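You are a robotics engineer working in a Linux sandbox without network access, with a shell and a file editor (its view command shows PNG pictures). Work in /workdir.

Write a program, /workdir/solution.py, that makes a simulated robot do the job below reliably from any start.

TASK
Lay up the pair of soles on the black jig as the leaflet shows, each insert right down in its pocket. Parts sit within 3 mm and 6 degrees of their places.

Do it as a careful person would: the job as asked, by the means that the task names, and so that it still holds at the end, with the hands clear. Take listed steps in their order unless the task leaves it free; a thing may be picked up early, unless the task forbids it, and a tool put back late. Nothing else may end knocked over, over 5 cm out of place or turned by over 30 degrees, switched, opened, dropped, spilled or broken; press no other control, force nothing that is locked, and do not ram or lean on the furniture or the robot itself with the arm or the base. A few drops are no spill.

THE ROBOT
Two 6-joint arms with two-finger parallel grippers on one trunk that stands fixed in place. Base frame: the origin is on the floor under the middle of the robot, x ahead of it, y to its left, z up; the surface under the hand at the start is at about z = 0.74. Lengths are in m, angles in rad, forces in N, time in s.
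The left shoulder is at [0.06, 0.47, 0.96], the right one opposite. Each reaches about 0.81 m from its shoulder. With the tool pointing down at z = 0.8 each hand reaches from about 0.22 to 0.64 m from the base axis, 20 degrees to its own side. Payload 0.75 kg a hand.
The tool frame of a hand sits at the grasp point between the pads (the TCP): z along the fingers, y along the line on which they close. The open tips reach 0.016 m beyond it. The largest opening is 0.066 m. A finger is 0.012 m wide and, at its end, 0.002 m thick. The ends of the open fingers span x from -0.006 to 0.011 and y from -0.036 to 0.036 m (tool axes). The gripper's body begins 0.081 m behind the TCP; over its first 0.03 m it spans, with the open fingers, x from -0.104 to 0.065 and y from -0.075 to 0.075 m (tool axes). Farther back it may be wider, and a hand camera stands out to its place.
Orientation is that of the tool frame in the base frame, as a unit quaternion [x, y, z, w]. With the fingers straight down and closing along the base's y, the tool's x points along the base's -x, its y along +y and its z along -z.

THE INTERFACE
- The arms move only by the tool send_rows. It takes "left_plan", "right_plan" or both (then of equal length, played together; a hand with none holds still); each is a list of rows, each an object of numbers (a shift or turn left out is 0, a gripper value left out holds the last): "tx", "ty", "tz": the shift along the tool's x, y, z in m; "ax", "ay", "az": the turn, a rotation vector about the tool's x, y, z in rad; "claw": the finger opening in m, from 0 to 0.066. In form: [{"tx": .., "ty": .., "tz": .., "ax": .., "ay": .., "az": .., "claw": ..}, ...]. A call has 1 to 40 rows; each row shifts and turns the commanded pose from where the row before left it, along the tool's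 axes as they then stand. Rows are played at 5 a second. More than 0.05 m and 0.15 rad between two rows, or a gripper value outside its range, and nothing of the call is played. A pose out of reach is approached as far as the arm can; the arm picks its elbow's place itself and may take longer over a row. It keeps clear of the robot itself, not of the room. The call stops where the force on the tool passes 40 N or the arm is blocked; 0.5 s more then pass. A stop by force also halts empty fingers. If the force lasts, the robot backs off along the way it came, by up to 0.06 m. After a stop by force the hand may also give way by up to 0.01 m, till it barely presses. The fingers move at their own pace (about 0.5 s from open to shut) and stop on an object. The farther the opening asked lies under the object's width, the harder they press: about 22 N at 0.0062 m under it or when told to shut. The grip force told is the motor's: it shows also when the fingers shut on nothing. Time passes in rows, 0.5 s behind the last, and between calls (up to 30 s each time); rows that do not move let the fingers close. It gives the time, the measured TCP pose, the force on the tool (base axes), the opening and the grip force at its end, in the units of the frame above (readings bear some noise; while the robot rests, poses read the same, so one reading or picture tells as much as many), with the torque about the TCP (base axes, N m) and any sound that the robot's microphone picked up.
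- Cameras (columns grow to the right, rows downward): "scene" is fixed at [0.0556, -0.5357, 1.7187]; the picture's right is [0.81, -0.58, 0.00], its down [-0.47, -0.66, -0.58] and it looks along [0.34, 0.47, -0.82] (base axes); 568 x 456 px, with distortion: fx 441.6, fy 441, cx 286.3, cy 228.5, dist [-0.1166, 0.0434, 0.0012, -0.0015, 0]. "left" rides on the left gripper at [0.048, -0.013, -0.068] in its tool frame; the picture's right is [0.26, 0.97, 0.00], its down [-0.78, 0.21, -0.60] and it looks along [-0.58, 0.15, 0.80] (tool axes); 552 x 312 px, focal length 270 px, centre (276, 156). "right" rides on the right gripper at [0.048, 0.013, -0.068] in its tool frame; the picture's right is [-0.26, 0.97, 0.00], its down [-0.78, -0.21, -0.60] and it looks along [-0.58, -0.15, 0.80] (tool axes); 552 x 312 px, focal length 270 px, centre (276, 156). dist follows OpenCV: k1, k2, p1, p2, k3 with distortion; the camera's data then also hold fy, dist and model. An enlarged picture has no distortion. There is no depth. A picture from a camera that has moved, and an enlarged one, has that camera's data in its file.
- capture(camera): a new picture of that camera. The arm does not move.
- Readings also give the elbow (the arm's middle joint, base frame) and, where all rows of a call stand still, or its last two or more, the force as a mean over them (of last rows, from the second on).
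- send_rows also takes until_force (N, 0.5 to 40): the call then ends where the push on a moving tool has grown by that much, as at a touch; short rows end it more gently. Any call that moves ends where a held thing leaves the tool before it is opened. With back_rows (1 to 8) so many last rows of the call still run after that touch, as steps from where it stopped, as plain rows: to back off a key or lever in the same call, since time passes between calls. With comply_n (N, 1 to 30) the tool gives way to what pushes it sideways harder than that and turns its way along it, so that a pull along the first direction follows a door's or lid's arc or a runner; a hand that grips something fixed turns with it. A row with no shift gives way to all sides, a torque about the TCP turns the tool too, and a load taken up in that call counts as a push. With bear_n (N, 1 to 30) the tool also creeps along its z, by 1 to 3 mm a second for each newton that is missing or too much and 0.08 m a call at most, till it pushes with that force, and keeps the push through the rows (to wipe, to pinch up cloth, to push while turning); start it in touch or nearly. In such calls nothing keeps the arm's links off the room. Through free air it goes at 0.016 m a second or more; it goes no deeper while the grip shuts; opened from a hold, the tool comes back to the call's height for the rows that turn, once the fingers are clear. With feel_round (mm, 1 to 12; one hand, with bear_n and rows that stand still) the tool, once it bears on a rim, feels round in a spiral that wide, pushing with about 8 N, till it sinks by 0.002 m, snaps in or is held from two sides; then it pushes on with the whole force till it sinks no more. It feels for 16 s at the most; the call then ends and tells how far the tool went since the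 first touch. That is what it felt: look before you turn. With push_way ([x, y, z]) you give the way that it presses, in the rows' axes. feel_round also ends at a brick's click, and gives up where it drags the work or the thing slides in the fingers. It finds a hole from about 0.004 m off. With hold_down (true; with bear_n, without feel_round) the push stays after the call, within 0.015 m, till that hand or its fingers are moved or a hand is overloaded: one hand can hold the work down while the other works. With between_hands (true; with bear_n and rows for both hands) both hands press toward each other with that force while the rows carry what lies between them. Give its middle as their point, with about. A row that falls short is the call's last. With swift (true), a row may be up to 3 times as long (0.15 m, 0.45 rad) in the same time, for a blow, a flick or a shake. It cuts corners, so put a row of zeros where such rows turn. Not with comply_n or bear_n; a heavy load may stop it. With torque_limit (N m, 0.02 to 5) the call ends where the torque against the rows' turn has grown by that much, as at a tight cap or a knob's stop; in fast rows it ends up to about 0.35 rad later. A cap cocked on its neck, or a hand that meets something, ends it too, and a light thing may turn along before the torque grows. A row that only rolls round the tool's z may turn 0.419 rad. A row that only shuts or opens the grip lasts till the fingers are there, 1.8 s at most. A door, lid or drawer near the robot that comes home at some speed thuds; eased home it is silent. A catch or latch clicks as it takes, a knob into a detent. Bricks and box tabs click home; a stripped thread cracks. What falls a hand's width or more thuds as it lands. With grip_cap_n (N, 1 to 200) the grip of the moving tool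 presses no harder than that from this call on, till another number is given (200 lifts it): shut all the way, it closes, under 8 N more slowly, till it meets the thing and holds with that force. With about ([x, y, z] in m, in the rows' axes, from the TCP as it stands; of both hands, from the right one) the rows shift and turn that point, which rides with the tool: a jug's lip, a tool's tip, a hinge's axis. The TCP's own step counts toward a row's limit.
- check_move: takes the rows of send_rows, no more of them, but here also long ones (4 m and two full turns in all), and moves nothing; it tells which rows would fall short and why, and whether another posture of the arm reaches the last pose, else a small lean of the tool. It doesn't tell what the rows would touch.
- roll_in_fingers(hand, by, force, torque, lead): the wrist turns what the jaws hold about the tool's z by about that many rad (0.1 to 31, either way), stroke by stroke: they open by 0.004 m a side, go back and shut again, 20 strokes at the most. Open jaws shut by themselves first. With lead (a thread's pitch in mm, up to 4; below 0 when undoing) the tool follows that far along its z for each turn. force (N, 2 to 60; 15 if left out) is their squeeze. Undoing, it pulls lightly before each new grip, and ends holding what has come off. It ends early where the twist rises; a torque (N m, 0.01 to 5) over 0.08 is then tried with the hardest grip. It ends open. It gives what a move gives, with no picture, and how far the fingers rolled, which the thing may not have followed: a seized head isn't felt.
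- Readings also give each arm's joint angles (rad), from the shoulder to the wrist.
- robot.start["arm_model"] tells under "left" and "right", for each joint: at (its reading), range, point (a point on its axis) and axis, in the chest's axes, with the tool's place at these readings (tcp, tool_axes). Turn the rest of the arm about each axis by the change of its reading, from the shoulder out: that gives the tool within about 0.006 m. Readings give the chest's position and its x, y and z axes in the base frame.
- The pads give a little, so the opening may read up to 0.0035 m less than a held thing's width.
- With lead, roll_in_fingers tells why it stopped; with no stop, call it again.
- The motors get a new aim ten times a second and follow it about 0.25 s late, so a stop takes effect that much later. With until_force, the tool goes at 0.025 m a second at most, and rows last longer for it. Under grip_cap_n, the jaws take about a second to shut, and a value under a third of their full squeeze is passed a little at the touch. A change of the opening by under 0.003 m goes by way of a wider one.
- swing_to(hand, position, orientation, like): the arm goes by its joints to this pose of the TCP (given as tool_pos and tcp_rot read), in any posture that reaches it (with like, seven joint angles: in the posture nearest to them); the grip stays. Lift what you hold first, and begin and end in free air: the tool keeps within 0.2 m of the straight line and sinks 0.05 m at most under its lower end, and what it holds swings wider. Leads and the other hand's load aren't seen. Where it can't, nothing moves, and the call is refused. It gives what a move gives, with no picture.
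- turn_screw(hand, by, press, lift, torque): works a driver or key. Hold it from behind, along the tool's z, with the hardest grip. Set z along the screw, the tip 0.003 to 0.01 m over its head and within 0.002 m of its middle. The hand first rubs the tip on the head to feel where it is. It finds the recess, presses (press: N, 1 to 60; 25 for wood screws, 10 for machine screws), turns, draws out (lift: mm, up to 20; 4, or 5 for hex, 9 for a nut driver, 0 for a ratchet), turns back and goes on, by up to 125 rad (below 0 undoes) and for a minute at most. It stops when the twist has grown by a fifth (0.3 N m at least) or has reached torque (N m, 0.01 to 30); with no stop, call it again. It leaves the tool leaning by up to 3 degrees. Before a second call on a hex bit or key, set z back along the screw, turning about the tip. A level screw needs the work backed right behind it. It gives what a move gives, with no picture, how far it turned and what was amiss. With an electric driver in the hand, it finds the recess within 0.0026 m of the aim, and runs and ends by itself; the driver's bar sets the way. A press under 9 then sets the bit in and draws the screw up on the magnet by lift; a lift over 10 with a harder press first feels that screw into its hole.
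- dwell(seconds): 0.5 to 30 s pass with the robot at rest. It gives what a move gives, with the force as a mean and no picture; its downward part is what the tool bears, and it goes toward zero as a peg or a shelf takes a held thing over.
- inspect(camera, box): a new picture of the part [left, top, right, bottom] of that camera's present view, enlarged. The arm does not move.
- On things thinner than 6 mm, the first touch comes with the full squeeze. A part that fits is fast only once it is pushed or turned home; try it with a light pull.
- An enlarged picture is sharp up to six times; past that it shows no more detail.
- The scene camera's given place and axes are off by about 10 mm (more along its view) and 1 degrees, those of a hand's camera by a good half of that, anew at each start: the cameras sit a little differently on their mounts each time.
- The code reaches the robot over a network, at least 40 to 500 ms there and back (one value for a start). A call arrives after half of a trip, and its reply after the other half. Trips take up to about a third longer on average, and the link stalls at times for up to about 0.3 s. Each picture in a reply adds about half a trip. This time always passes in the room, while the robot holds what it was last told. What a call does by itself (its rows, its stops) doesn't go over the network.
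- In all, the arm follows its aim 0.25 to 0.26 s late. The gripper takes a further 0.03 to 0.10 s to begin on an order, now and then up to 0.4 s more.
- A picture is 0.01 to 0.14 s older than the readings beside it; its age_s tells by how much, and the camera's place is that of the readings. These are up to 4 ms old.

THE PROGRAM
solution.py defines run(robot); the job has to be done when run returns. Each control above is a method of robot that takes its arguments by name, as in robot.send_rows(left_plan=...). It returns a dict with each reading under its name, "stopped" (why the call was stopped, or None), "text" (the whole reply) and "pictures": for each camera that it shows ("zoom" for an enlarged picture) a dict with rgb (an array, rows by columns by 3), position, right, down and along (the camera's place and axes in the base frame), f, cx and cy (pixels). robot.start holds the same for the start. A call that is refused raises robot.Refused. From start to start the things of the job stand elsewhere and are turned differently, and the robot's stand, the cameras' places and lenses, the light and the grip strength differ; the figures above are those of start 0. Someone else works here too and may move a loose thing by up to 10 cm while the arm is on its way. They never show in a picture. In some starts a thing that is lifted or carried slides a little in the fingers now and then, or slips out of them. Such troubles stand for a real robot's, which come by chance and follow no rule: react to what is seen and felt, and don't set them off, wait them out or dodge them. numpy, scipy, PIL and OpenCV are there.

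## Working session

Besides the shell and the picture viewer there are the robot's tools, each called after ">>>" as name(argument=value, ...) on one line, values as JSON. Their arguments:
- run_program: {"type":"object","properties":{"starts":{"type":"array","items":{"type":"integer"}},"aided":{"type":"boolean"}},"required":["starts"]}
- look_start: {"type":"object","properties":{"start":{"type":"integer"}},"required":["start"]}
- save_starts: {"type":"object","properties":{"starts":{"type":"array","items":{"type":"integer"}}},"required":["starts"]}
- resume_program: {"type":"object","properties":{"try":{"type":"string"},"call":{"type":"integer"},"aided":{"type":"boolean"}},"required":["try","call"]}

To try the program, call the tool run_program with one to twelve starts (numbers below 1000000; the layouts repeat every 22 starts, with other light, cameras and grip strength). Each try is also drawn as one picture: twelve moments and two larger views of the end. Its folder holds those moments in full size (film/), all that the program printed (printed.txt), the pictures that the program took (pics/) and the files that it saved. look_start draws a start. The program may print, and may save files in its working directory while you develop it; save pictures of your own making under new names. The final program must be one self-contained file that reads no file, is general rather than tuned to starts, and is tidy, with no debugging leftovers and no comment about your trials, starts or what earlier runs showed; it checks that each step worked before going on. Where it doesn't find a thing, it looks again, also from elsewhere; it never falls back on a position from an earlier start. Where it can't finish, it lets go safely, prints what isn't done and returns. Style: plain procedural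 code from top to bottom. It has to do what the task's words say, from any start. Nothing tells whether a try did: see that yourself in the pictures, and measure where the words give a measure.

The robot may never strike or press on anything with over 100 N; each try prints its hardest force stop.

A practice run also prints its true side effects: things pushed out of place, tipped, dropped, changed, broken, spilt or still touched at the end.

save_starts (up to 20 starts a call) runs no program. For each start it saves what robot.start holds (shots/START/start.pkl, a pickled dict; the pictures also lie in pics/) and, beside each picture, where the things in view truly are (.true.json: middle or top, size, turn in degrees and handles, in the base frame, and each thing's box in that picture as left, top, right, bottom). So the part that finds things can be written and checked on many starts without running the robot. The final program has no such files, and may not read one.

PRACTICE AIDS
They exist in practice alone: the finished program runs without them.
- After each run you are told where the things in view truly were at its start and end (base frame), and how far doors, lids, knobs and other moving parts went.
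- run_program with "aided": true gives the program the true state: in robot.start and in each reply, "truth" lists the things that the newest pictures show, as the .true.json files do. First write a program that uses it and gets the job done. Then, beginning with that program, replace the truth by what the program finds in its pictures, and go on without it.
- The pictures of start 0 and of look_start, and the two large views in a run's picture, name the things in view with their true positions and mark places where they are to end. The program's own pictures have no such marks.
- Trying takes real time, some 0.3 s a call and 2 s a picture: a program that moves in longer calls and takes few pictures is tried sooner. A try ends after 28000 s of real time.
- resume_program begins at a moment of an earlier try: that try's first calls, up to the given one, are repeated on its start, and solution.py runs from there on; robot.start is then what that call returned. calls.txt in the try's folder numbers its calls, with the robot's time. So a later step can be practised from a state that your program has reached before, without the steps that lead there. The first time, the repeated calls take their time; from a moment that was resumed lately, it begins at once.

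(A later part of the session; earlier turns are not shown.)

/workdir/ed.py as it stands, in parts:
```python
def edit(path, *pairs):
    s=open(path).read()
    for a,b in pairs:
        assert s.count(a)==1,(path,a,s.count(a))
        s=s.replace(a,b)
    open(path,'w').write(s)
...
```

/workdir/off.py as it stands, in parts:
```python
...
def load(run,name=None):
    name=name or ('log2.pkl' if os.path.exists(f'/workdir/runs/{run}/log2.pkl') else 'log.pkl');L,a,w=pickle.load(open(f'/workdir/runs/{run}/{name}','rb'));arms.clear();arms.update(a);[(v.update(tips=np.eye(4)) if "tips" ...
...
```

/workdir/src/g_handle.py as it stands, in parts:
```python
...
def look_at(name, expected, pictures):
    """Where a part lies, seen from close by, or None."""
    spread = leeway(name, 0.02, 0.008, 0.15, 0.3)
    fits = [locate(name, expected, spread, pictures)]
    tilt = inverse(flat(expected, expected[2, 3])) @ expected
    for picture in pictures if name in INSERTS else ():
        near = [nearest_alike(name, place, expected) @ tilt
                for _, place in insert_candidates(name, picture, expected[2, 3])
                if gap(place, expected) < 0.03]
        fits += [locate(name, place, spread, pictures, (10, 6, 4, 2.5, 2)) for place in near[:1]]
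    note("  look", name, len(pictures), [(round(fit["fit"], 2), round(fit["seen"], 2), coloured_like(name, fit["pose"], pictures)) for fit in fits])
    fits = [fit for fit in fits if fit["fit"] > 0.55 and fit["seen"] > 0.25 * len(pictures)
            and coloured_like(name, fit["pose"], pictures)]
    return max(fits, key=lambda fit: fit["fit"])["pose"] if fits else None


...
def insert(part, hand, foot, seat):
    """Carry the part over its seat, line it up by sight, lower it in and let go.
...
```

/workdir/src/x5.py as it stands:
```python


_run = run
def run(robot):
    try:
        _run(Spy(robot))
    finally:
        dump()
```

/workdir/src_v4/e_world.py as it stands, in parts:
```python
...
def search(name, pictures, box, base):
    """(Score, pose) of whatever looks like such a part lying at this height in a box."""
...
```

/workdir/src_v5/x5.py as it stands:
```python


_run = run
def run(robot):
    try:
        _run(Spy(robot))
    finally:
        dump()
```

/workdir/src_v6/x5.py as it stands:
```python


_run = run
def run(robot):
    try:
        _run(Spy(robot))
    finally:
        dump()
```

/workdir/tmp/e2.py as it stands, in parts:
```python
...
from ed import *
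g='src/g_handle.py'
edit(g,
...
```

```bash
cd /workdir && python - <<'EOF'
import glob,re
v=[]
for f in glob.glob('runs/02[0-6]_*/notes.txt'):
    for l in open(f):
        m=re.search(r'look (left|right) (out|mid)sole 2 \[\(np.float64\(([\d.]+)\)',l)
        if m: v.append((float(m.group(3)),f.split('/')[1],l.split()[0]))
v.sort();print(len(v));print(v[:25])
EOF
ls runs/026_start10/pics | sed -n '150,175p'; python - <<'EOF'
import json,glob
for f in sorted(glob.glob('/workdir/runs/026_start10/pics/*.json'))[70:80]:
    print(f, json.load(open(f)).get('age_s'), json.load(open(f)).get('position'))
EOF
```

```text
199
[(0.06, '024_start22', '823.2'), (0.25, '024_start22', '680.2'), (0.55, '026_start10', '731.7'), (0.6, '024_start22', '915.8'), (0.61, '023_start10', '538.5'), (0.65, '026_start10', '800.5'), (0.76, '026_start10', '782.2'), (0.83, '024_start8', '235.4'), (0.83, '024_start8', '287.6'), (0.85, '023_start10', '370.9'), (0.85, '026_start10', '380.2'), (0.85, '026_start7', '332.3'), (0.87, '024_start25', '315.9'), (0.87, '024_start6', '307.0'), (0.87, '026_start7', '263.7'), (0.88, '024_start8', '345.3'), (0.89, '024_start25', '419.4'), (0.89, '024_start25', '521.6'), (0.89, '026_start10', '361.8'), (0.89, '026_start25', '259.5'), (0.89, '026_start25', '498.7'), (0.89, '026_start9', '288.4'), (0.9, '026_start25', '306.9'), (0.91, '023_start9', '243.7'), (0.91, '024_start22', '245.9')]
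351_right.png
360_right.json
360_right.png
363_right.json
363_right.png
372_right.json
372_right.png
374_right.json
374_right.png
376_right.json
376_right.png
378_right.json
378_right.png
394_right.json
394_right.png
396_right.json
396_right.png
402_right.json
402_right.png
412_right.json
412_right.png
414_right.json
414_right.png
416_right.json
416_right.png
419_right.json
/workdir/runs/026_start10/pics/302_left.json 0.046 [0.4667, 0.0375, 0.8975]
/workdir/runs/026_start10/pics/321_right.json 0.021 [0.4372, -0.0082, 0.9459]
/workdir/runs/026_start10/pics/323_right.json 0.036 [0.4434, 0.0327, 0.9035]
/workdir/runs/026_start10/pics/349_right.json 0.028 [0.4369, -0.0561, 0.9115]
/workdir/runs/026_start10/pics/351_right.json 0.045 [0.4396, 0.0239, 0.8918]
/workdir/runs/026_start10/pics/360_right.json 0.031 [0.4595, -0.0026, 0.9544]
/workdir/runs/026_start10/pics/363_right.json 0.021 [0.4402, 0.0539, 0.9686]
/workdir/runs/026_start10/pics/372_right.json 0.023 [0.4573, -0.0024, 0.9531]
/workdir/runs/026_start10/pics/374_right.json 0.026 [0.4395, 0.0543, 0.969]
/workdir/runs/026_start10/pics/376_right.json 0.031 [0.3973, -0.366, 0.9161]
```

```bash
cd /workdir && python - <<'EOF'
import glob,re
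import numpy as np
rows=[]
for f in sorted(glob.glob('runs/02[2-6]_*/notes.txt')):
    over=inn=hand=None
    for l in open(f):
        m=re.search(r'plan (\w+ \w+sole) (\w+) cost.*lean ([\d.]+) True',l)
        if m: hand=m.groups();over=inn=None
        if '  over [' in l: over=np.array(l.split('[')[1].split(']')[0].split(),float)
        if '  in [' in l: inn=np.array(l.split('[')[1].split(']')[0].split(),float)
        m=re.search(r'CHECK (\w+ \w+sole) (True|False)? ?side ([\d.]+) up ([-\d.]+) mean ([-\d.]+)',l)
        if m and inn is not None:
            print(f.split('/')[1][:12].ljust(12),hand[0][0]+hand[0].split()[1][:3],hand[1][0],hand[2],'over',np.round(over[[0,1,2,5]],1),'in',np.round(inn,1),'up',m.group(4),'BAD' if float(m.group(4))>4 else '')
            inn=None
EOF
```

```text
022_start1   rout r 0.10 over [ 0.2  0.3 11.9 -5.1] in [ 0.3  0.7  0.9  6.6 -7.3 -3.2] up 2.0 
022_start1   lout l 0.42 over [-0.4  0.1 11.8  2.4] in [  0.6   0.9   3.8 -20.9 -12.8  18. ] up 2.4 
022_start1   rmid r 0.10 over [-0.2  0.5 15.5  3.1] in [ 0.4 -0.2  2.6 -0.4 -0.   1. ] up 0.7 
022_start1   lmid r 0.52 over [ 0.4  0.1 14.7  0.5] in [ 1.7 -0.9  4.8  9.3 -8.5 -3.5] up 0.7 
022_start2   rout r 0.52 over [ 0.   0.2 11.1  1.2] in [ 1.   0.3  5.7  7.2 -3.3 -4.6] up 2.0 
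022_start2   lout l 0.52 over [-0.4 -0.5 13.2 -2.2] in [-0.7  0.1 -0.3  2.8  7.1  0.4] up 1.6 
022_start2   rmid r 0.42 over [-0.4  0.2 14.1  5.9] in [ 1.8 -1.7  4.5 -3.7 -0.4 -1.6] up 0.2 
022_start2   lmid r 0.70 over [-0.1 -0.3 14.6  1. ] in [ 0.7 -1.4  5.  -0.1 -0.9 -4.3] up -0.3 
022_start3   rout r 0.42 over [-0.2 -0.1 13.3 -2. ] in [ -0.2  -0.1   5.3   1.  -10.3  -4.3] up 1.7 
022_start3   lout l 0.61 over [-0.7  0.4  9.6 -1.3] in [ 0.1 -0.1  6.5  0.2 -6.1  0.4] up 8.6 BAD
022_start3   lout l 0.61 over [-0.3  0.3 11.2 -0.5] in [ 0.4  1.6  4.7 -1.5 -3.2 10.1] up 0.3 
022_start3   rmid r 0.42 over [-0.  -0.7 14.4  1.8] in [  1.5  -1.2   7.8   1.9 -14.8  -5. ] up 1.5 
022_start3   lmid r 0.70 over [ 0.3  0.  16.4  2.8] in [  0.8  -0.5   5.2   6.1 -11.3  -2.9] up 1.0 
022_start5   rout r 0.42 over [ 0.  -0.3 12.4  0.6] in [-1.1  0.1  0.3 -4.1  4.2 -1.5] up 2.0 
022_start5   lout l 0.30 over [ 0.2 -0.5 11.8  0. ] in [  0.8  -0.8   1.3 -11.5  -6.5   1.8] up 2.3 
022_start5   rmid r 0.30 over [ 0.1 -0.5 14.8  1.7] in [-0.   0.3  3.  -0.6 -3.   0.4] up 9.5 BAD
022_start5   rmid r 0.42 over [ 0.1 -0.3 15.2  2.2] in [ 0.1  0.3  2.9  6.2 -4.1 -1.2] up 0.3 
022_start5   rmid r 0.52 over [-0.3  0.  15.2  0.9] in [  0.6   1.5   9.8   5.1 -17.3  -5.7] up 1.3 
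022_start5   lmid r 0.30 over [ 0.  -0.3 10.3 -2.1] in [  0.5   0.9   6.6   7.6 -14.1  -4.8] up 1.9 
022_start5   lmid r 0.30 over [ 4.4  5.8 18.6 32. ] in [ 1.7  0.5  5.6  5.6 -4.6  6.1] up 0.5 
023_start10  rout r 0.30 over [ 0.3  0.5 13.7  1.1] in [-0.1  0.2  0.9  0.8 -3.1 -2.1] up 1.8 
023_start10  lout l 0.42 over [-0.5 -0.4 10.9 -4.5] in [  0.   -0.2   4.8 -12.3  -7.8   3.6] up 2.4 
023_start10  rmid r 0.30 over [-0.   0.1 15.3 -3. ] in [-0.4  0.   3.3  2.4  0.1  3.3] up 3.0 
023_start10  lmid r 0.42 over [ 0.2 -0.1 14.9 -2.1] in [  1.7   0.7  11.8   3.9 -10.8  -1.9] up 1.2 
023_start4   rout r 0.52 over [-0.2 -0.1 12.5  0.4] in [-0.3 -0.3  1.1 -2.6 -1.5  1.5] up 1.7 
023_start4   lout l 0.52 over [ 0.4 -0.5 13.  -1.1] in [  0.9  -0.9   2.4 -11.9 -20.8   0.8] up 2.0 
023_start4   rmid r 0.42 over [ 0.3 -0.1 14.8  1.1] in [ 0.6  0.1  4.  -5.2 -8.1  1.9] up 2.0 
023_start4   lmid r 0.61 over [-0.   0.6 17.2 -5.4] in [ 0.8  1.4  4.2  3.6 -8.6 -0.8] up 0.8 
023_start5   rout r 0.42 over [-0.1  0.  12.8  4.3] in [-1.5 -0.5  0.1 -4.3 -1.9  4.5] up 1.2 
023_start5   lout l 0.30 over [ 0.7 -0.3 11.9 -2.7] in [  1.4  -1.5   1.6  -8.8 -12.1  -1.5] up 2.2 
023_start5   rmid r 0.30 over [ 0.3 -0.2 14.9 -1.5] in [  1.6   0.4  10.3  -0.2 -11.7  -1.2] up 0.5 
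023_start5   lmid r 0.30 over [-0.6 -0.6 12.6 -0.5] in [  1.    0.8  11.3   3.1 -11.4   5. ] up 1.2 
023_start9   rout r 0.30 over [-0.6 -0.1 12.6 -0.1] in [  0.9   0.    4.8   8.7 -14.5  -1.9] up 1.6 
023_start9   lout l 0.52 over [ 0.2 -0.8 12.4 -2.8] in [  1.3  -0.7   6.6 -10.9 -26.9  -2.2] up 8.2 BAD
023_start9   lout l 0.52 over [ 0.7 -0.7 13.9  3.2] in [  1.8  -1.2   7.5  -5.2 -14.1   0.7] up 7.2 BAD
023_start9   lout l 0.52 over [-0.3 -0.4 12.9 -1.4] in [  1.2   0.4   6.1  -8.1 -12.9  -2.9] up 2.6 
023_start9   rmid r 0.10 over [ 0.5 -0.2 17.3 -1.7] in [ 2.   0.7 10.2  5.7 -8.9  0.9] up -0.4 
023_start9   lmid r 0.70 over [-0.4 -0.5 13.8 -1.7] in [ 1.7 -0.7  9.1 -0.6 -9.1  3.3] up 0.2 
024_start22  rout r 0.42 over [ 0.3  0.5 12.9 -2.6] in [ 0.9  0.5  4.7 -0.7 -7.5 -5.4] up 7.3 BAD
024_start22  rout r 0.42 over [ 0.1 -0.4 10.9 -1.9] in [ 0.5 -0.4  5.2 -0.5  0.5 -4.4] up 4.8 BAD
024_start22  rout r 0.42 over [ 0.4 -0.2 12.  -1.7] in [  1.1  -0.1   5.7  -4.  -10.2  -4.4] up 5.0 BAD
024_start22  rout r 0.42 over [ 0.3 -0.5 11.8 -5.9] in [-0.6 -1.   2.1 -3.1 -2.3 -4.5] up 1.9 
024_start22  lout l 0.42 over [ 0.1 -0.3 11.8  0.5] in [ 1.1 -0.5  6.1 -5.  -6.3  8.9] up 8.4 BAD
024_start22  lout l 0.42 over [ 0.8  0.3 12.9  3.7] in [  2.6   0.1   4.6 -11.8 -15.7   3. ] up 1.9 
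024_start24  rout r 0.52 over [-0.1 -0.  12.8 -2.7] in [-0.  -0.4  1.2 -1.1  0.6 -2.9] up 1.6 
024_start24  lout l 0.52 over [ 0.  -0.1 10.2  0. ] in [ 1.4 -0.   6.5  8.2  0.7  5.8] up 2.2 
024_start24  rmid r 0.42 over [-0.1  0.6 15.2  3.6] in [ 2.5 -0.5 10.9 -6.3 -8.6  7.4] up 1.3 
024_start24  lmid r 0.70 over [-0.2 -0.4 15.2 -1.2] in [ 1.1 -0.9  7.3 -0.8 -7.1 -4.6] up 0.3 
024_start25  rout r 0.42 over [-0.5  0.4 12.6  2.2] in [-0.1  1.1  0.9 10.3 -2.1 -0. ] up 1.5 
024_start25  lout l 0.61 over [-0.2  0.  12.5 -6.2] in [-1.  -2.1  2.5  4.6 -0.5  6.8] up 5.4 BAD
024_start25  lout l 0.61 over [-0.1  0.3 12.3 -1.6] in [ 1.7 -2.9  5.9 -8.6 -6.2  1.1] up 8.3 BAD
024_start25  lout l 0.61 over [-0.6  0.  10.6  0.1] in [-0.1  0.6  5.9 11.8 -0.5  1.2] up 1.2 
024_start25  rmid r 0.15 over [ 0.4 -0.4 16.9 -0.1] in [  1.9   0.7   7.8   7.9 -10.8  -3.7] up 0.9 
024_start25  lmid r 0.61 over [-0.5  0.4 14.   1.3] in [  1.9   0.8   6.3   2.  -13.4  12.3] up -0.0 
024_start6   rout r 0.42 over [ 0.6 -0.4 12.  -2.8] in [ 0.4 -0.6  2.1 -5.6 -3.3 -5.7] up 5.2 BAD
024_start6   rout r 0.42 over [ 0.2 -0.3 11.8 -4.3] in [ 0.2 -0.1  3.9 -5.  -4.7  2.8] up 1.6 
024_start6   lout l 0.42 over [ 0.5  0.1 12.3  0.2] in [ 0.2  0.8  1.2  3.6 -6.8  0.9] up 2.9 
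024_start6   rmid r 0.42 over [-0.4  0.2 15.3 -0.2] in [ 1.4 -0.1 11.6 -3.2 -9.9 -2.5] up 0.6 
024_start6   lmid r 0.52 over [ 0.2  0.2 16.  -2.1] in [  1.6  -0.7   4.2  -2.3 -15.9  -3.7] up 0.5 
024_start8   rout r 0.52 over [-0.2  0.6 11.6 -2.3] in [-0.5  0.4  2.1  0.3  0.2 -2.9] up 2.0 
024_start8   lout l 0.52 over [ 0.5 -0.1 13.5  0.3] in [ 0.4 -1.9  4.8 -2.7 -9.2 -4.3] up 2.3 
024_start8   rmid r 0.42 over [ 0.7 -0.1 16.9  4.1] in [  0.7   0.6   4.1   3.1 -10.5   6.3] up 10.2 BAD
024_start8   rmid r 0.42 over [-0.3  0.3 14.8  2.9] in [-0.6  1.   3.7 -5.6  0.3 -1.5] up 0.8 
024_start8   lmid r 0.70 over [ 0.   0.5 15.7 -1.8] in [-0.1  0.6  3.7  3.1 -6.7 -5. ] up 9.3 BAD
024_start8   lmid l 0.52 over [ 0.3 -0.4 15.   4.1] in [ 1.  -1.7  1.9  0.7 -5.2  0.5] up 1.5 
026_start10  rout r 0.30 over [ 0.5  0.5 12.6  1.6] in [-0.1  0.1  1.1  1.3 -1.8 -1.1] up 2.0 
026_start10  lout l 0.42 over [ 0.4  0.2 13.3  5.3] in [  0.3  -0.4   5.4 -14.   -5.8   3. ] up 7.4 BAD
026_start10  lout l 0.42 over [ 0.4  0.5 13.8  1. ] in [ 0.9 -0.2  4.3  2.4  1.5  4.5] up 7.5 BAD
026_start10  lout r 0.52 over [ 0.1  0.6 12.3  4. ] in [ 0.2 -0.3  1.6 -2.5 -3.3  1.7] up 1.8 
026_start10  lmid r 0.42 over [ 0.1  0.4 16.6  0. ] in [ 1.2  2.5 14.3  5.3 -5.3  3. ] up 19.8 BAD
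026_start10  lmid r 0.52 over [-0.2  0.1 15.6  1.7] in [  1.2  -0.4  11.8   1.5 -13.3 -13.2] up 15.3 BAD
026_start10  lmid l 0.52 over [ 0.3 -0.8 17.2 -1. ] in [  1.7  -2.   11.4 -14.4 -13.4   3. ] up 14.9 BAD
026_start10  lmid l 0.52 over [-0.3  0.2 15.   2.5] in [ 1.   1.4  8.   8.9 -1.9 15.5] up 11.4 BAD
026_start25  rout r 0.42 over [-0.1  0.5 11.8  2.3] in [ 0.4  0.8  1.3  4.6 -2.4  3.5] up 1.3 
026_start25  lout l 0.61 over [-0.1  0.9 12.5 -0. ] in [-0.6 -0.2  0.6 11.9  2.3 -2.7] up 4.7 BAD
026_start25  lout l 0.61 over [-0.1  0.1 11.8  6.1] in [ 0.3 -0.2  3.3  8.9  1.1  1.9] up 1.6 
026_start25  rmid r 0.15 over [-1.7 -0.7 15.6  3.5] in [ 1.4  2.7 16.9  1.7  1.3  3.2] up 11.8 BAD
026_start25  lmid r 0.61 over [ 0.5  0.  17.   1.7] in [ 1.5  0.7  8.8  8.6 -5.6 -0.2] up 0.4 
026_start7   rout r 0.52 over [ 0.4 -0.5 13.  -4.7] in [ 0.3 -0.6  0.6  4.6 -2.  -4.2] up 2.0 
026_start7   lout l 0.52 over [ 0.4  0.1 12.   0.9] in [ 0.2  1.2  5.4  5.1 -7.3 -0.1] up 2.4 
026_start7   rmid r 0.10 over [ 0.1  0.7 16.  -2.5] in [ 1.4  1.5 11.3 12.  -8.7  2.1] up 16.0 BAD
026_start7   rmid r 0.42 over [-0.1 -0.  15.2 -2.6] in [ 2.  -1.4  4.3 -4.1 -8.  -0.6] up -0.2 
026_start7   lmid r 0.70 over [-0.5 -0.7 14.3 -1.5] in [  3.1   0.9  11.4   5.1 -11.4  -6.8] up 0.3 
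026_start7   lmid r 0.70 over [ 2.5  2.9 15.6 -5. ] in [ 0.6 -0.2  5.4 -6.  -7.8  0.4] up 0.7 
026_start9   rout r 0.42 over [ 0.1 -0.3 12.7 -0.6] in [  0.5  -0.1   1.4   3.3 -11.7   0. ] up 1.8 
026_start9   lout l 0.52 over [ 0.3  0.3 13.6  4.1] in [  0.7   0.9   4.9   0.3 -14.2   9.4] up 7.1 BAD
026_start9   lout l 0.52 over [-0.4  0.3 10.   3.4] in [ 0.2  0.   6.5 -9.  -9.8  2.9] up 7.4 BAD
026_start9   lout l 0.52 over [-0.2  0.9 11.4  1.2] in [0.1 0.3 5.9 6.8 0.8 1.6] up 6.7 BAD
026_start9   rmid r 0.10 over [ 0.2 -0.5 12.8  0.6] in [ 0.8  0.1  7.9  6.8 -9.2  3.2] up -0.2 
026_start9   lmid r 0.70 over [ 0.6  0.1 15.6 -3.2] in [ 2.2 -0.6  4.5 -4.1 -7.  -6.2] up 0.5 
```

```bash
cd /workdir && cp -r src src_v7 && cat > tmp/e3.py <<'EOF'
import sys; sys.path.insert(0,'/workdir')
from ed import *
g='src/g_handle.py'
edit(g,
 ('''    """Where a part lies, seen from close by, or None."""
''','''    """Where a part lies, seen from close by, or None. If pictures disagree, the last one counts."""
'''),
 ('''    return max(fits, key=lambda fit: fit["fit"])["pose"] if fits else None
''','''    if fits:
        return max(fits, key=lambda fit: fit["fit"])["pose"]
    return look_at(name, expected, pictures[1:]) if len(pictures) > 1 else None
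'''))
EOF
python tmp/e3.py && python final.py && ./mk.sh x5.py
```

```text
1814 lines
1901 ../solution.py
```

>>> run_program(starts=[44,45,46,47,48,49], aided=true)

```text
start 44: the program ran to its end; ended at 1093 s after 555 calls; force stops 0; side effects: none; picture: runs/027_start44/film.png
truly, at the start (base frame, m): left-foot outsole middle [0.561, 0.161, 0.749], turned -1.0 degrees; left-foot midsole middle [0.531, -0.276, 0.752], turned -165.0 degrees; heel cushion middle [0.321, 0.274, 0.746], turned -67.0 degrees; arch shank middle [0.49, -0.068, 0.755], turned 89.0 degrees; forefoot pad middle [0.372, -0.249, 0.744], turned -166.0 degrees; right-foot outsole middle [0.518, 0.391, 0.749], turned -86.0 degrees; right-foot midsole middle [0.571, -0.419, 0.752], turned 7.0 degrees; heel cushion middle [0.359, 0.118, 0.746], turned 68.0 degrees; arch shank middle [0.272, 0.129, 0.743], turned 101.0 degrees; forefoot pad middle [0.282, -0.259, 0.744], turned -33.0 degrees; shank rest middle [0.298, 0.01, 0.745], turned -90.0 degrees
truly, at the end (base frame, m): left-foot outsole middle [0.481, 0.011, 0.761], turned 0.0 degrees; left-foot midsole middle [0.481, 0.011, 0.768], turned 0.0 degrees; heel cushion middle [0.4, 0.012, 0.773], turned -124.0 degrees; arch shank middle [0.464, -0.117, 0.773], turned 0.0 degrees; forefoot pad middle [0.531, 0.01, 0.768], turned 180.0 degrees; right-foot outsole middle [0.482, -0.11, 0.761], turned 0.0 degrees; right-foot midsole middle [0.482, -0.11, 0.768], turned 0.0 degrees; heel cushion middle [0.403, -0.111, 0.773], turned 16.0 degrees; arch shank middle [0.463, 0.018, 0.773], turned 0.0 degrees; forefoot pad middle [0.533, -0.11, 0.768], turned 180.0 degrees; shank rest middle [0.298,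 -0.11, 0.745], turned -90.0 degrees; shank rest middle [0.298, 0.01, 0.745], turned -90.0 degrees

start 45: the program ran to its end; ended at 1531 s after 897 calls; force stops 0; side effects: none; picture: runs/027_start45/film.png
truly, at the start (base frame, m): left-foot outsole middle [0.549, 0.171, 0.749], turned 3.0 degrees; left-foot midsole middle [0.534, -0.284, 0.752], turned -171.0 degrees; heel cushion middle [0.377, 0.202, 0.746], turned 44.0 degrees; arch shank middle [0.454, -0.094, 0.755], turned 48.0 degrees; forefoot pad middle [0.317, -0.27, 0.744], turned -128.0 degrees; right-foot outsole middle [0.467, 0.391, 0.749], turned 162.0 degrees; right-foot midsole middle [0.556, -0.455, 0.752], turned 5.0 degrees; heel cushion middle [0.299, 0.184, 0.746], turned 137.0 degrees; arch shank middle [0.312, -0.195, 0.743], turned 81.0 degrees; forefoot pad middle [0.343, -0.435, 0.744], turned 43.0 degrees; shank rest middle [0.298, -0.11, 0.745], turned -90.0 degrees
truly, at the end (base frame, m): left-foot outsole middle [0.483, 0.01, 0.764], turned 1.0 degrees; left-foot midsole middle [0.534, -0.284, 0.752], turned -171.0 degrees; heel cushion middle [0.377, 0.202, 0.746], turned 44.0 degrees; arch shank middle [0.45, -0.226, 0.743], turned 14.0 degrees; forefoot pad middle [0.317, -0.27, 0.744], turned -128.0 degrees; right-foot outsole middle [0.481, -0.111, 0.761], turned 0.0 degrees; right-foot midsole middle [0.556, -0.455, 0.752], turned 5.0 degrees; heel cushion middle [0.299, 0.184, 0.746], turned 137.0 degrees; arch shank middle [0.312, -0.195, 0.743], turned 81.0 degrees; forefoot pad middle [0.343, -0.435, 0.744], turned 43.0 degrees; shank rest middle [0.298, -0.11, 0.745], turned -90.0 degrees; shank rest middle [0.298, 0.01,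 0.745], turned -90.0 degrees
Not done: the left outsole is not in its place.
Not done: the right midsole is not in its place.
Not done: the left midsole is not in its place.
Not done: the right cushion is not in its place.
Not done: the left cushion is not in its place.
Not done: the right shank is not in its place.
Not done: the left shank is not in its place.
Not done: the right pad is not in its place.
Not done: the left pad is not in its place.

start 46: the program ran to its end; ended at 1280 s after 655 calls; force stops 0; side effects: none; picture: runs/027_start46/film.png
truly, at the start (base frame, m): left-foot outsole middle [0.527, 0.147, 0.749], turned -1.0 degrees; left-foot midsole middle [0.512, -0.232, 0.752], turned -6.0 degrees; heel cushion middle [0.326, 0.108, 0.746], turned -58.0 degrees; arch shank middle [0.344, -0.246, 0.743], turned 0.0 degrees; forefoot pad middle [0.387, -0.436, 0.744], turned -152.0 degrees; right-foot outsole middle [0.493, 0.335, 0.749], turned -10.0 degrees; right-foot midsole middle [0.618, -0.434, 0.752], turned -169.0 degrees; heel cushion middle [0.338, 0.205, 0.746], turned -39.0 degrees; arch shank middle [0.568, 0.071, 0.755], turned -170.0 degrees; forefoot pad middle [0.695, -0.318, 0.744], turned 173.0 degrees; shank rest middle [0.348, 0.01, 0.745], turned -90.0 degrees
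truly, at the end (base frame, m): left-foot outsole middle [0.532, 0.011, 0.761], turned 0.0 degrees; left-foot midsole middle [0.533, 0.011, 0.768], turned 0.0 degrees; heel cushion middle [0.452, -0.111, 0.773], turned -149.0 degrees; arch shank middle [0.513, -0.118, 0.773], turned 179.0 degrees; forefoot pad middle [0.582, -0.111, 0.768], turned -1.0 degrees; right-foot outsole middle [0.532, -0.11, 0.761], turned -1.0 degrees; right-foot midsole middle [0.532, -0.11, 0.768], turned -1.0 degrees; heel cushion middle [0.453, 0.013, 0.773], turned -97.0 degrees; arch shank middle [0.514, 0.019, 0.773], turned 180.0 degrees; forefoot pad middle [0.583, 0.011, 0.768], turned -180.0 degrees; shank rest middle [0.348, -0.11, 0.745], turned -90.0 degrees; shank rest middle [0.348, 0.01, 0.745], turned -90.0 degrees

start 47: the program ran to its end; ended at 1748 s after 903 calls; force stops 0; side effects: none; picture: runs/027_start47/film.png
truly, at the start (base frame, m): left-foot outsole middle [0.552, 0.177, 0.749], turned 2.0 degrees; left-foot midsole middle [0.512, -0.269, 0.752], turned 167.0 degrees; heel cushion middle [0.338, 0.151, 0.746], turned 73.0 degrees; arch shank middle [0.547, -0.057, 0.755], turned 154.0 degrees; forefoot pad middle [0.351, -0.287, 0.744], turned -16.0 degrees; right-foot outsole middle [0.481, 0.395, 0.749], turned 176.0 degrees; right-foot midsole middle [0.637, -0.4, 0.752], turned -177.0 degrees; heel cushion middle [0.421, 0.301, 0.746], turned -29.0 degrees; arch shank middle [0.344, -0.252, 0.749], turned -39.0 degrees; forefoot pad middle [0.364, -0.371, 0.744], turned 172.0 degrees; shank rest middle [0.348, -0.11, 0.745], turned -90.0 degrees; shank rest middle [0.348, 0.01, 0.745], turned -90.0 degrees
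truly, at the end (base frame, m): left-foot outsole middle [0.531, 0.01, 0.761], turned 0.0 degrees; left-foot midsole middle [0.512, -0.269, 0.752], turned 167.0 degrees; arch shank middle [0.603, -0.226, 0.743], turned 152.0 degrees; forefoot pad middle [0.351, -0.287, 0.744], turned -16.0 degrees; right-foot outsole middle [0.53, -0.11, 0.761], turned 0.0 degrees; right-foot midsole middle [0.637, -0.4, 0.752], turned -177.0 degrees; heel cushion middle [0.421, 0.301, 0.746], turned -29.0 degrees; arch shank middle [0.344, -0.252, 0.749], turned -39.0 degrees; forefoot pad middle [0.364, -0.371, 0.744], turned 172.0 degrees; shank rest middle [0.348, -0.11, 0.745], turned -90.0 degrees; shank rest middle [0.348, 0.01, 0.745], turned -90.0 degrees
Not done: the left outsole is not in its place.
Not done: the right midsole is not in its place.
Not done: the left midsole is not in its place.
Not done: the right cushion is not in its place.
Not done: the left cushion is not in its place.
Not done: the right shank is not in its place.
Not done: the left shank is not in its place.
Not done: the right pad is not in its place.
Not done: the left pad is not in its place.

start 48: the program ran to its end; ended at 1321 s after 675 calls; force stops 0; side effects: none; picture: runs/027_start48/film.png
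truly, at the start (base frame, m): left-foot outsole middle [0.543, 0.173, 0.749], turned 0.0 degrees; left-foot midsole middle [0.568, -0.281, 0.752], turned 170.0 degrees; heel cushion middle [0.366, 0.173, 0.746], turned -118.0 degrees; arch shank middle [0.486, -0.093, 0.755], turned 81.0 degrees; forefoot pad middle [0.323, -0.191, 0.744], turned -100.0 degrees; right-foot outsole middle [0.47, 0.378, 0.749], turned 139.0 degrees; right-foot midsole middle [0.507, -0.477, 0.752], turned -78.0 degrees; heel cushion middle [0.309, 0.297, 0.746], turned -125.0 degrees; arch shank middle [0.4, -0.226, 0.743], turned -84.0 degrees; forefoot pad middle [0.333, -0.342, 0.744], turned 17.0 degrees; shank rest middle [0.348, 0.01, 0.745], turned -90.0 degrees; shank rest middle [0.348, -0.11, 0.745], turned -90.0 degrees
truly, at the end (base frame, m): left-foot outsole middle [0.531, 0.011, 0.761], turned 0.0 degrees; left-foot midsole middle [0.532, 0.011, 0.768], turned 0.0 degrees; heel cushion middle [0.451, -0.112, 0.773], turned 13.0 degrees; arch shank middle [0.513, 0.019, 0.773], turned 0.0 degrees; forefoot pad middle [0.583, 0.012, 0.768], turned 180.0 degrees; right-foot outsole middle [0.531, -0.11, 0.761], turned 0.0 degrees; right-foot midsole middle [0.531, -0.11, 0.768], turned 0.0 degrees; heel cushion middle [0.452, 0.012, 0.773], turned 135.0 degrees; arch shank middle [0.513, -0.117, 0.773], turned -180.0 degrees; forefoot pad middle [0.582, -0.109, 0.768], turned -179.0 degrees; shank rest middle [0.348, -0.11, 0.745], turned -90.0 degrees; shank rest middle [0.348, 0.01, 0.745], turned -90.0 degrees

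start 49: the program ran to its end; ended at 1561 s after 877 calls; force stops 0; side effects: none; picture: runs/027_start49/film.png
truly, at the start (base frame, m): left-foot outsole middle [0.443, 0.18, 0.749], turned -4.0 degrees; left-foot midsole middle [0.492, -0.25, 0.752], turned -180.0 degrees; heel cushion middle [0.278, 0.103, 0.746], turned -62.0 degrees; arch shank middle [0.262, -0.024, 0.743], turned 76.0 degrees; forefoot pad middle [0.315, -0.266, 0.744], turned 83.0 degrees; right-foot outsole middle [0.476, 0.395, 0.749], turned -11.0 degrees; right-foot midsole middle [0.537, -0.464, 0.752], turned -143.0 degrees; heel cushion middle [0.319, 0.353, 0.746], turned 3.0 degrees; arch shank middle [0.468, -0.126, 0.755], turned 14.0 degrees; forefoot pad middle [0.304, -0.376, 0.744], turned -43.0 degrees; shank rest middle [0.298, 0.01, 0.745], turned -90.0 degrees; shank rest middle [0.298, -0.11, 0.745], turned -90.0 degrees
truly, at the end (base frame, m): left-foot outsole middle [0.481, 0.01, 0.761], turned -1.0 degrees; left-foot midsole middle [0.481, 0.011, 0.768], turned -1.0 degrees; heel cushion middle [0.403, -0.111, 0.773], turned -147.0 degrees; arch shank middle [0.462, 0.019, 0.773], turned 179.0 degrees; forefoot pad middle [0.531, 0.01, 0.768], turned 0.0 degrees; right-foot outsole middle [0.482, -0.11, 0.761], turned 0.0 degrees; right-foot midsole middle [0.483, -0.11, 0.768], turned -1.0 degrees; heel cushion middle [0.401, 0.014, 0.773], turned -159.0 degrees; arch shank middle [0.464, -0.117, 0.773], turned -1.0 degrees; forefoot pad middle [0.533, -0.111, 0.768], turned 179.0 degrees; shank rest middle [0.298, -0.11, 0.745], turned -90.0 degrees; shank rest middle [0.298, 0.01, 0.745], turned -90.0 degrees
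```

```bash
cd /workdir; for s in 45 47; do echo "== $s"; grep -E "rms|calibrated|fingertips" runs/027_start$s/notes.txt; grep -E "CALL|DROPPED|NOT HELD|blocked|hemmed|moved|not allowed|plan|CHECK |  in |pressed" runs/027_start$s/notes.txt | sed -E "s/'foot_top.*//" | cut -c1-150 | head -64; done
```

```text
== 45
79.6 calibrated left 9
79.6 fingertips left 1.0 [-1.2162 -0.4899  0.1875  0.6628  0.0698 -0.982 ]
115.7 rms 12 0.24535067385264847
164.7 calibrated right 9
164.7 fingertips right 0.8333333333333334 [ 0.2564  0.2466 -1.1991  1.9161  0.1056 -2.7163]
164.7 plan shank right cost 5.2 take 0.0 hold 0 0.00 lean 0.15 False [ 0.45 -0.22  0.74] -2.88
230.6 plan right outsole left cost 5.9 take 0.0 hold -32 -0.04 lean 0.42 False [ 0.4606 -0.0731  0.752 ] -1.31
276.3 plan right outsole right cost 0.3 take 0.0 hold -32 3.10 lean 0.10 True [ 0.4816 -0.1031  0.752 ] 0.02
344.4   in [ 0.131   0.5525  0.9916 -0.2786 -3.2421 -2.0978] depth 0.0
355.1   CHECK right outsole False side 2.6 up 5.6 mean 1.0 {'centre': [0.481, -0.11, 0.761], 'yaw': 0.0, 'tilt': 0, 
366.5   pressed [ 0.3105 -1.1688  0.8616] [-15.7, -14.0, 17.9]
373.5   CHECK right outsole True side 2.9 up 5.2 mean 0.9 {'centre': [0.482, -0.11, 0.761], 'yaw': 0.0, 'tilt': 0, 
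373.5 plan right outsole right cost 0.0 take 0.0 hold -32 -0.04 lean 0.42 True [ 0.4818 -0.1033  0.752 ] 0.02
408.4   in [-0.0869 -0.1024  0.5499  0.9595 -0.3323  4.0306] depth 0.0
418.7   CHECK right outsole False side 1.0 up 1.5 mean 0.8 {'centre': [0.481, -0.111, 0.761], 'yaw': 0.0, 'tilt': 0, 
428.9   pressed [0.7476 0.2198 0.6446] [-5.0, -3.0, 14.7]
435.3   CHECK right outsole True side 0.9 up 1.5 mean 0.6 {'centre': [0.481, -0.111, 0.761], 'yaw': 0.0, 'tilt': 0, 
435.3 plan left outsole left cost 0.0 take 0.0 hold -32 0.04 lean 0.42 True [0.4799 0.0168 0.752 ] 0.02
480.7   in [-0.7754 -0.0701  2.0024  2.4561  1.6144  3.1869] depth 0.0
489.8   CHECK left outsole False side 2.3 up 6.0 mean 4.2 {'centre': [0.483, 0.01, 0.764], 'yaw': 0.0, 'tilt': 2, 
501.8   pressed [ 0.5698 -1.7858  1.7886] [-3.8, 4.0, 16.6]
508.5   CHECK left outsole True side 2.4 up 5.5 mean 3.7 {'centre': [0.483, 0.01, 0.764], 'yaw': 0.0, 'tilt': 2, 
508.5 plan left outsole left cost 0.0 take 0.0 hold -32 0.04 lean 0.42 True [0.48   0.0171 0.752 ] 0.02
539.0   in [ 0.016  -0.3251  2.2584  5.8931  2.2033  3.2668] depth 0.0
548.1   CHECK left outsole False side 3.2 up 5.3 mean 3.5 {'centre': [0.484, 0.01, 0.765], 'yaw': 1.0, 'tilt': 2, 
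559.8   pressed [ 0.5425 -0.2924  1.8399] [-11.6, 15.4, 18.6]
566.4   CHECK left outsole True side 3.1 up 6.2 mean 4.1 {'centre': [0.484, 0.01, 0.765], 'yaw': 1.0, 'tilt': 2, 
566.4 plan left outsole left cost 0.0 take 0.0 hold -32 0.04 lean 0.42 True [0.4797 0.0169 0.752 ] 0.02
648.2   in [ 0.2242 -0.2125  2.6389 -3.8001 -8.51    5.9474] depth 0.0
657.5   CHECK left outsole False side 3.3 up 6.2 mean 4.2 {'centre': [0.484, 0.01, 0.765], 'yaw': 0.0, 'tilt': 2, 
669.1   pressed [ 0.4512 -0.9303  1.942 ] [-12.0, 14.5, 18.6]
675.8   CHECK left outsole True side 3.6 up 7.4 mean 4.9 {'centre': [0.484, 0.01, 0.765], 'yaw': 0.0, 'tilt': 2, 
675.8 plan left outsole left cost 0.0 take 0.0 hold -32 0.04 lean 0.42 True [0.48   0.0174 0.752 ] 0.02
728.2   in [-0.0913 -1.0583  2.4626  0.8789  2.7096  2.7277] depth 0.0
737.5   CHECK left outsole False side 3.0 up 6.6 mean 4.6 {'centre': [0.483, 0.01, 0.765], 'yaw': 0.0, 'tilt': 2, 
749.2   pressed [ 1.0128 -1.3465  1.8932] [-10.7, 13.8, 18.0]
755.8   CHECK left outsole True side 3.1 up 5.7 mean 3.9 {'centre': [0.484, 0.01, 0.765], 'yaw': 0.0, 'tilt': 2, 
755.8 plan left outsole left cost 0.0 take 0.0 hold -32 0.04 lean 0.42 True [0.4797 0.0171 0.752 ] 0.02
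842.4   in [-0.3863 -0.6612  2.4754 -7.2705 -7.5453  3.0594] depth 0.0
851.8   CHECK left outsole False side 2.5 up 6.0 mean 4.1 {'centre': [0.484, 0.01, 0.765], 'yaw': 0.0, 'tilt': 2, 
863.5   pressed [ 0.7991 -0.1084  1.7604] [-10.1, 11.8, 18.0]
870.1   CHECK left outsole True side 3.0 up 6.2 mean 4.1 {'centre': [0.484, 0.009, 0.765], 'yaw': 0.0, 'tilt': 2, 
870.1 plan left outsole left cost 0.0 take 0.0 hold -32 0.04 lean 0.42 True [0.4801 0.0172 0.752 ] 0.02
912.5   in [  0.1747  -0.6889   3.2171 -12.2354 -10.629   -1.4438] depth 0.0
921.8   CHECK left outsole False side 3.3 up 7.0 mean 4.9 {'centre': [0.484, 0.01, 0.765], 'yaw': 0.0, 'tilt': 2, 
933.5   pressed [ 0.8529 -4.436   1.9348] [-4.8, 6.1, 13.1]
940.3   CHECK left outsole True side 2.8 up 6.5 mean 4.3 {'centre': [0.484, 0.01, 0.765], 'yaw': 0.0, 'tilt': 2, 
940.3 plan left outsole left cost 0.0 take 0.0 hold -32 0.04 lean 0.42 True [0.48   0.0173 0.752 ] 0.02
979.9   in [-0.5143 -0.7608  2.5937 -0.0382 -4.8841 -0.4091] depth 0.0
989.2   CHECK left outsole False side 2.8 up 6.9 mean 4.8 {'centre': [0.484, 0.009, 0.765], 'yaw': 0.0, 'tilt': 2, 
1000.8   pressed [ 1.7845 -1.3183  1.9035] [-6.0, 7.2, 17.5]
1007.4   CHECK left outsole True side 2.7 up 6.0 mean 3.8 {'centre': [0.484, 0.009, 0.765], 'yaw': 0.0, 'tilt': 2, 
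1007.4 plan left outsole left cost 0.0 take 0.0 hold -32 0.04 lean 0.42 True [0.4798 0.0169 0.752 ] 0.02
1050.2   in [  0.3927  -0.773    5.1093 -12.4097  -5.1777   2.2634] depth 0.0
1059.7   CHECK left outsole False side 2.8 up 6.4 mean 4.6 {'centre': [0.483, 0.01, 0.765], 'yaw': 0.0, 'tilt': 2, 
1071.2   pressed [ 1.6799 -1.7639  1.9875] [-4.9, 4.9, 14.2]
1077.8   CHECK left outsole True side 3.0 up 6.5 mean 4.5 {'centre': [0.483, 0.01, 0.765], 'yaw': 0.0, 'tilt': 2, 
1077.8 plan left outsole left cost 0.0 take 0.0 hold -32 0.04 lean 0.42 True [0.4795 0.0169 0.752 ] 0.02
1120.4   in [ -1.344   -0.622    3.6529 -16.6657  -4.2679   0.9804] depth 0.0
1129.7   CHECK left outsole False side 2.0 up 5.7 mean 3.8 {'centre': [0.483, 0.01, 0.765], 'yaw': 0.0, 'tilt': 2, 
1141.4   pressed [ 1.6847 -0.4691  1.7395] [-9.8, 11.5, 17.3]
1148.0   CHECK left outsole True side 2.3 up 6.3 mean 4.6 {'centre': [0.483, 0.01, 0.765], 'yaw': 0.0, 'tilt': 2, 
1148.0 plan left outsole left cost 0.0 take 0.0 hold -32 0.04 lean 0.42 True [0.48   0.0172 0.752 ] 0.02
1215.0   in [-0.4999 -0.1015  2.5334 -4.1389 -7.796  -2.0789] depth 0.0
1224.3   CHECK left outsole False side 2.4 up 6.0 mean 4.3 {'centre': [0.483, 0.01, 0.765], 'yaw': 0.0, 'tilt': 2, 
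1236.1   pressed [ 0.2793 -4.095   1.8333] [-5.4, 6.8, 14.8]
1242.9   CHECK left outsole True side 2.3 up 5.8 mean 4.0 {'centre': [0.483, 0.01, 0.764], 'yaw': 0.0, 'tilt': 2, 
1242.9 plan left outsole left cost 0.0 take 0.0 hold -32 0.04 lean 0.42 True [0.4797 0.017  0.752 ] 0.02
1321.9   in [  0.9824  -1.569    7.0687 -10.3374  -8.8258   0.4218] depth 0.0
== 47
86.5 calibrated left 9
86.5 fingertips left 1.0 [ 1.0391 -1.4498 -2.9912  2.0213  0.1045 -3.8872]
124.7 rms 12 0.20816441014137338
174.8 calibrated right 9
174.8 fingertips right 1.0 [ 0.3903  0.8437  0.1385  2.0245 -0.0123 -2.6902]
174.8 plan shank left cost 10.4 take 1.8 hold -20 0.00 lean 0.77 False [0.39 0.1  0.74] -2.62
223.8   moved [ -2.5426   1.8138   4.9203   0.2392  78.8194 -15.5347]
238.3 plan shank right cost 9.9 take 4.8 hold 0 0.00 lean 0.61 False [ 0.61 -0.24  0.74] -0.52
284.6 plan right outsole left cost 14.1 take 0.0 hold -32 -0.04 lean 0.42 False [ 0.5088 -0.0226  0.752 ] -1.57
332.1 plan right outsole right cost 6.2 take 0.0 hold -32 3.10 lean 0.61 False [ 0.5088 -0.1226  0.752 ] -1.57
395.6 plan right outsole right cost 1.6 take 0.0 hold -32 3.10 lean 0.10 True [ 0.5376 -0.1226  0.752 ] -0.02
440.4   in [  3.14     2.9289  11.7097   8.325  -19.8662  -0.0938] depth 0.0
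452.2   CHECK right outsole False side 2.3 up 5.8 mean 3.2 {'centre': [0.533, -0.11, 0.765], 'yaw': 0.0, 'tilt': 2, 
464.9   pressed [-0.1753  0.179   2.1259] [-11.6, -9.8, 19.1]
472.2   CHECK right outsole True side 3.1 up 6.5 mean 3.7 {'centre': [0.534, -0.11, 0.765], 'yaw': 0.0, 'tilt': 2, 
472.2 plan right outsole right cost 0.0 take 0.0 hold -32 -0.04 lean 0.42 True [ 0.5377 -0.1225  0.752 ] -0.02
499.8 CALL 207 send_rows stopped in row 7 (right hand): the held thing left the tool; the commanded pose is now the measured one time_s: 499.8 left_to
499.8   DROPPED 0.0
527.8 plan right outsole right cost 0.0 take 0.0 hold -32 -0.04 lean 0.42 True [ 0.5377 -0.1225  0.752 ] -0.02
536.2   moved [   1.7317   -2.5692    6.4635 -155.2277   28.7358   43.5752]
536.2 plan right outsole right cost 0.0 take 0.0 hold -32 -0.04 lean 0.42 True [ 0.5377 -0.1225  0.752 ] -0.02
568.8   in [-0.0777 -0.3347  0.8101  0.0452 -3.1762  2.8351] depth 0.0
580.2   CHECK right outsole False side 1.4 up 1.2 mean 0.0 {'centre': [0.53, -0.11, 0.761], 'yaw': 0.0, 'tilt': 0, 
591.5   pressed [1.3584 0.4779 0.3955] [-3.3, -1.0, 11.6]
598.6   CHECK right outsole True side 1.4 up 1.5 mean 0.3 {'centre': [0.53, -0.11, 0.761], 'yaw': 0.0, 'tilt': 0, 
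598.6 plan left outsole left cost 0.4 take 0.0 hold -32 0.04 lean 0.61 True [ 0.5403 -0.0024  0.752 ] -0.02
624.2 CALL 268 send_rows stopped in row 8 (left hand): the held thing left the tool; the commanded pose is now the measured one time_s: 624.2 left_too
624.2   DROPPED 0.0
642.0 plan left outsole left cost 0.4 take 0.0 hold -32 0.04 lean 0.61 True [ 0.5403 -0.0024  0.752 ] -0.02
709.1   in [ 0.4935 -0.2112  6.6962 -1.8477 -1.6452 11.5718] depth 0.0
719.5   CHECK left outsole False side 2.5 up 8.7 mean 4.1 {'centre': [0.53, 0.008, 0.766], 'yaw': 0.0, 'tilt': 6, 
732.4   pressed [ 0.9615 -0.9738  2.4943] [-14.4, 17.0, 15.8]
739.5   CHECK left outsole True side 1.6 up 8.5 mean 4.2 {'centre': [0.53, 0.008, 0.765], 'yaw': 0.0, 'tilt': 5, 
739.5 plan left outsole left cost 0.5 take 0.0 hold -32 0.04 lean 0.61 True [ 0.5392 -0.0034  0.752 ] -0.02
784.1   in [ 1.3505 -0.5857  6.3021  8.0281 -5.8526 -0.9678] depth 0.0
794.6   CHECK left outsole False side 2.8 up 7.2 mean 3.2 {'centre': [0.533, 0.009, 0.765], 'yaw': 1.0, 'tilt': 6, 
807.3   pressed [ 1.3103 -1.2191  1.8574] [-11.0, 12.1, 16.3]
814.3   CHECK left outsole True side 3.0 up 7.5 mean 3.4 {'centre': [0.533, 0.009, 0.765], 'yaw': 1.0, 'tilt': 6, 
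814.3 plan left outsole left cost 0.5 take 0.0 hold -32 0.04 lean 0.61 True [ 0.5392 -0.0032  0.752 ] -0.01
859.6   in [ 1.0623  0.0127  5.6149 10.9237  1.6002 -1.32  ] depth 0.0
870.2   CHECK left outsole False side 2.4 up 5.5 mean 2.7 {'centre': [0.531, 0.009, 0.765], 'yaw': 0.0, 'tilt': 4, 
883.0   pressed [ 1.3714 -1.0094  1.233 ] [-11.7, 14.0, 14.1]
890.1   CHECK left outsole True side 2.4 up 5.6 mean 2.7 {'centre': [0.532, 0.009, 0.765], 'yaw': 0.0, 'tilt': 3, 
890.1 plan left outsole left cost 0.5 take 0.0 hold -32 0.04 lean 0.61 True [ 0.5394 -0.0031  0.752 ] -0.01
944.1   in [ 1.2348 -0.9671  4.7015 13.3168  3.3071 -7.297 ] depth 0.0
954.5   CHECK left outsole False side 4.3 up 8.1 mean 3.7 {'centre': [0.531, 0.008, 0.766], 'yaw': -1.0, 'tilt': 6, 
967.1   pressed [ 1.2098 -1.5806  2.1237] [-13.9, 18.2, 16.9]
974.2   CHECK left outsole True side 4.2 up 8.1 mean 3.7 {'centre': [0.531, 0.008, 0.766], 'yaw': -1.0, 'tilt': 7, 
974.2 plan left outsole left cost 0.5 take 0.0 hold -32 0.04 lean 0.61 True [ 0.5391 -0.0034  0.752 ] -0.01
1007.2   blocked [-3.8678  9.6436 -3.6664]
1007.2 plan left outsole left cost 1.6 take 1.0 hold -32 0.04 lean 0.70 True [ 0.5391 -0.0034  0.752 ] -0.01
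1083.9   in [ 0.2419 -0.7487  5.7732 11.5875 -0.8976 -6.5889] depth 0.0
1094.6   CHECK left outsole False side 4.1 up 9.6 mean 4.2 {'centre': [0.529, 0.007, 0.766], 'yaw': 0.0, 'tilt': 6, 
1107.4   pressed [ 1.3449 -1.1226  2.6385] [-13.1, 16.1, 17.7]
1114.4   CHECK left outsole True side 5.7 up 8.3 mean 3.5 {'centre': [0.531, 0.007, 0.766], 'yaw': -1.0, 'tilt': 7, 
1114.4 plan left outsole left cost 0.5 take 0.0 hold -32 0.04 lean 0.61 True [ 0.5383 -0.0035  0.752 ] -0.01
1180.5   in [  1.0525  -0.3828   5.4502   2.098  -10.1186   0.7841] depth 0.0
1191.2   CHECK left outsole False side 3.7 up 8.8 mean 3.8 {'centre': [0.53, 0.007, 0.766], 'yaw': 0.0, 'tilt': 6, 
1204.0   pressed [ 2.0614 -1.2656  2.2585] [-9.0, 10.8, 14.3]
1211.0   CHECK left outsole True side 5.7 up 9.4 mean 4.4 {'centre': [0.531, 0.007, 0.766], 'yaw': -1.0, 'tilt': 7, 
1211.0 plan left outsole left cost 0.5 take 0.0 hold -32 0.04 lean 0.61 True [ 0.5393 -0.0031  0.752 ] -0.01
1256.6   in [ 1.5416 -0.3884  4.6367 11.2605  1.2287  2.9608] depth 0.0
1267.0   CHECK left outsole False side 2.9 up 8.1 mean 3.8 {'centre': [0.532, 0.009, 0.765], 'yaw': 0.0, 'tilt': 6, 
1279.8   pressed [ 1.6622 -0.0915  1.6077] [-14.4, 17.0, 14.3]
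1286.6   CHECK left outsole True side 3.1 up 6.9 mean 3.4 {'centre': [0.533, 0.009, 0.765], 'yaw': 0.0, 'tilt': 6, 
1286.6 plan left outsole left cost 0.5 take 0.0 hold -32 0.04 lean 0.61 True [ 0.5393 -0.0031  0.752 ] -0.01
1341.6   in [ 1.4768 -0.3729  6.3506  4.4715 -1.1648  0.5677] depth 0.0
1352.0   CHECK left outsole False side 2.2 up 6.3 mean 3.0 {'centre': [0.532, 0.01, 0.765], 'yaw': 0.0, 'tilt': 5, 
1364.7   pressed [ 2.4453 -2.4245  1.8127] [-3.6, 2.1, 13.3]
```

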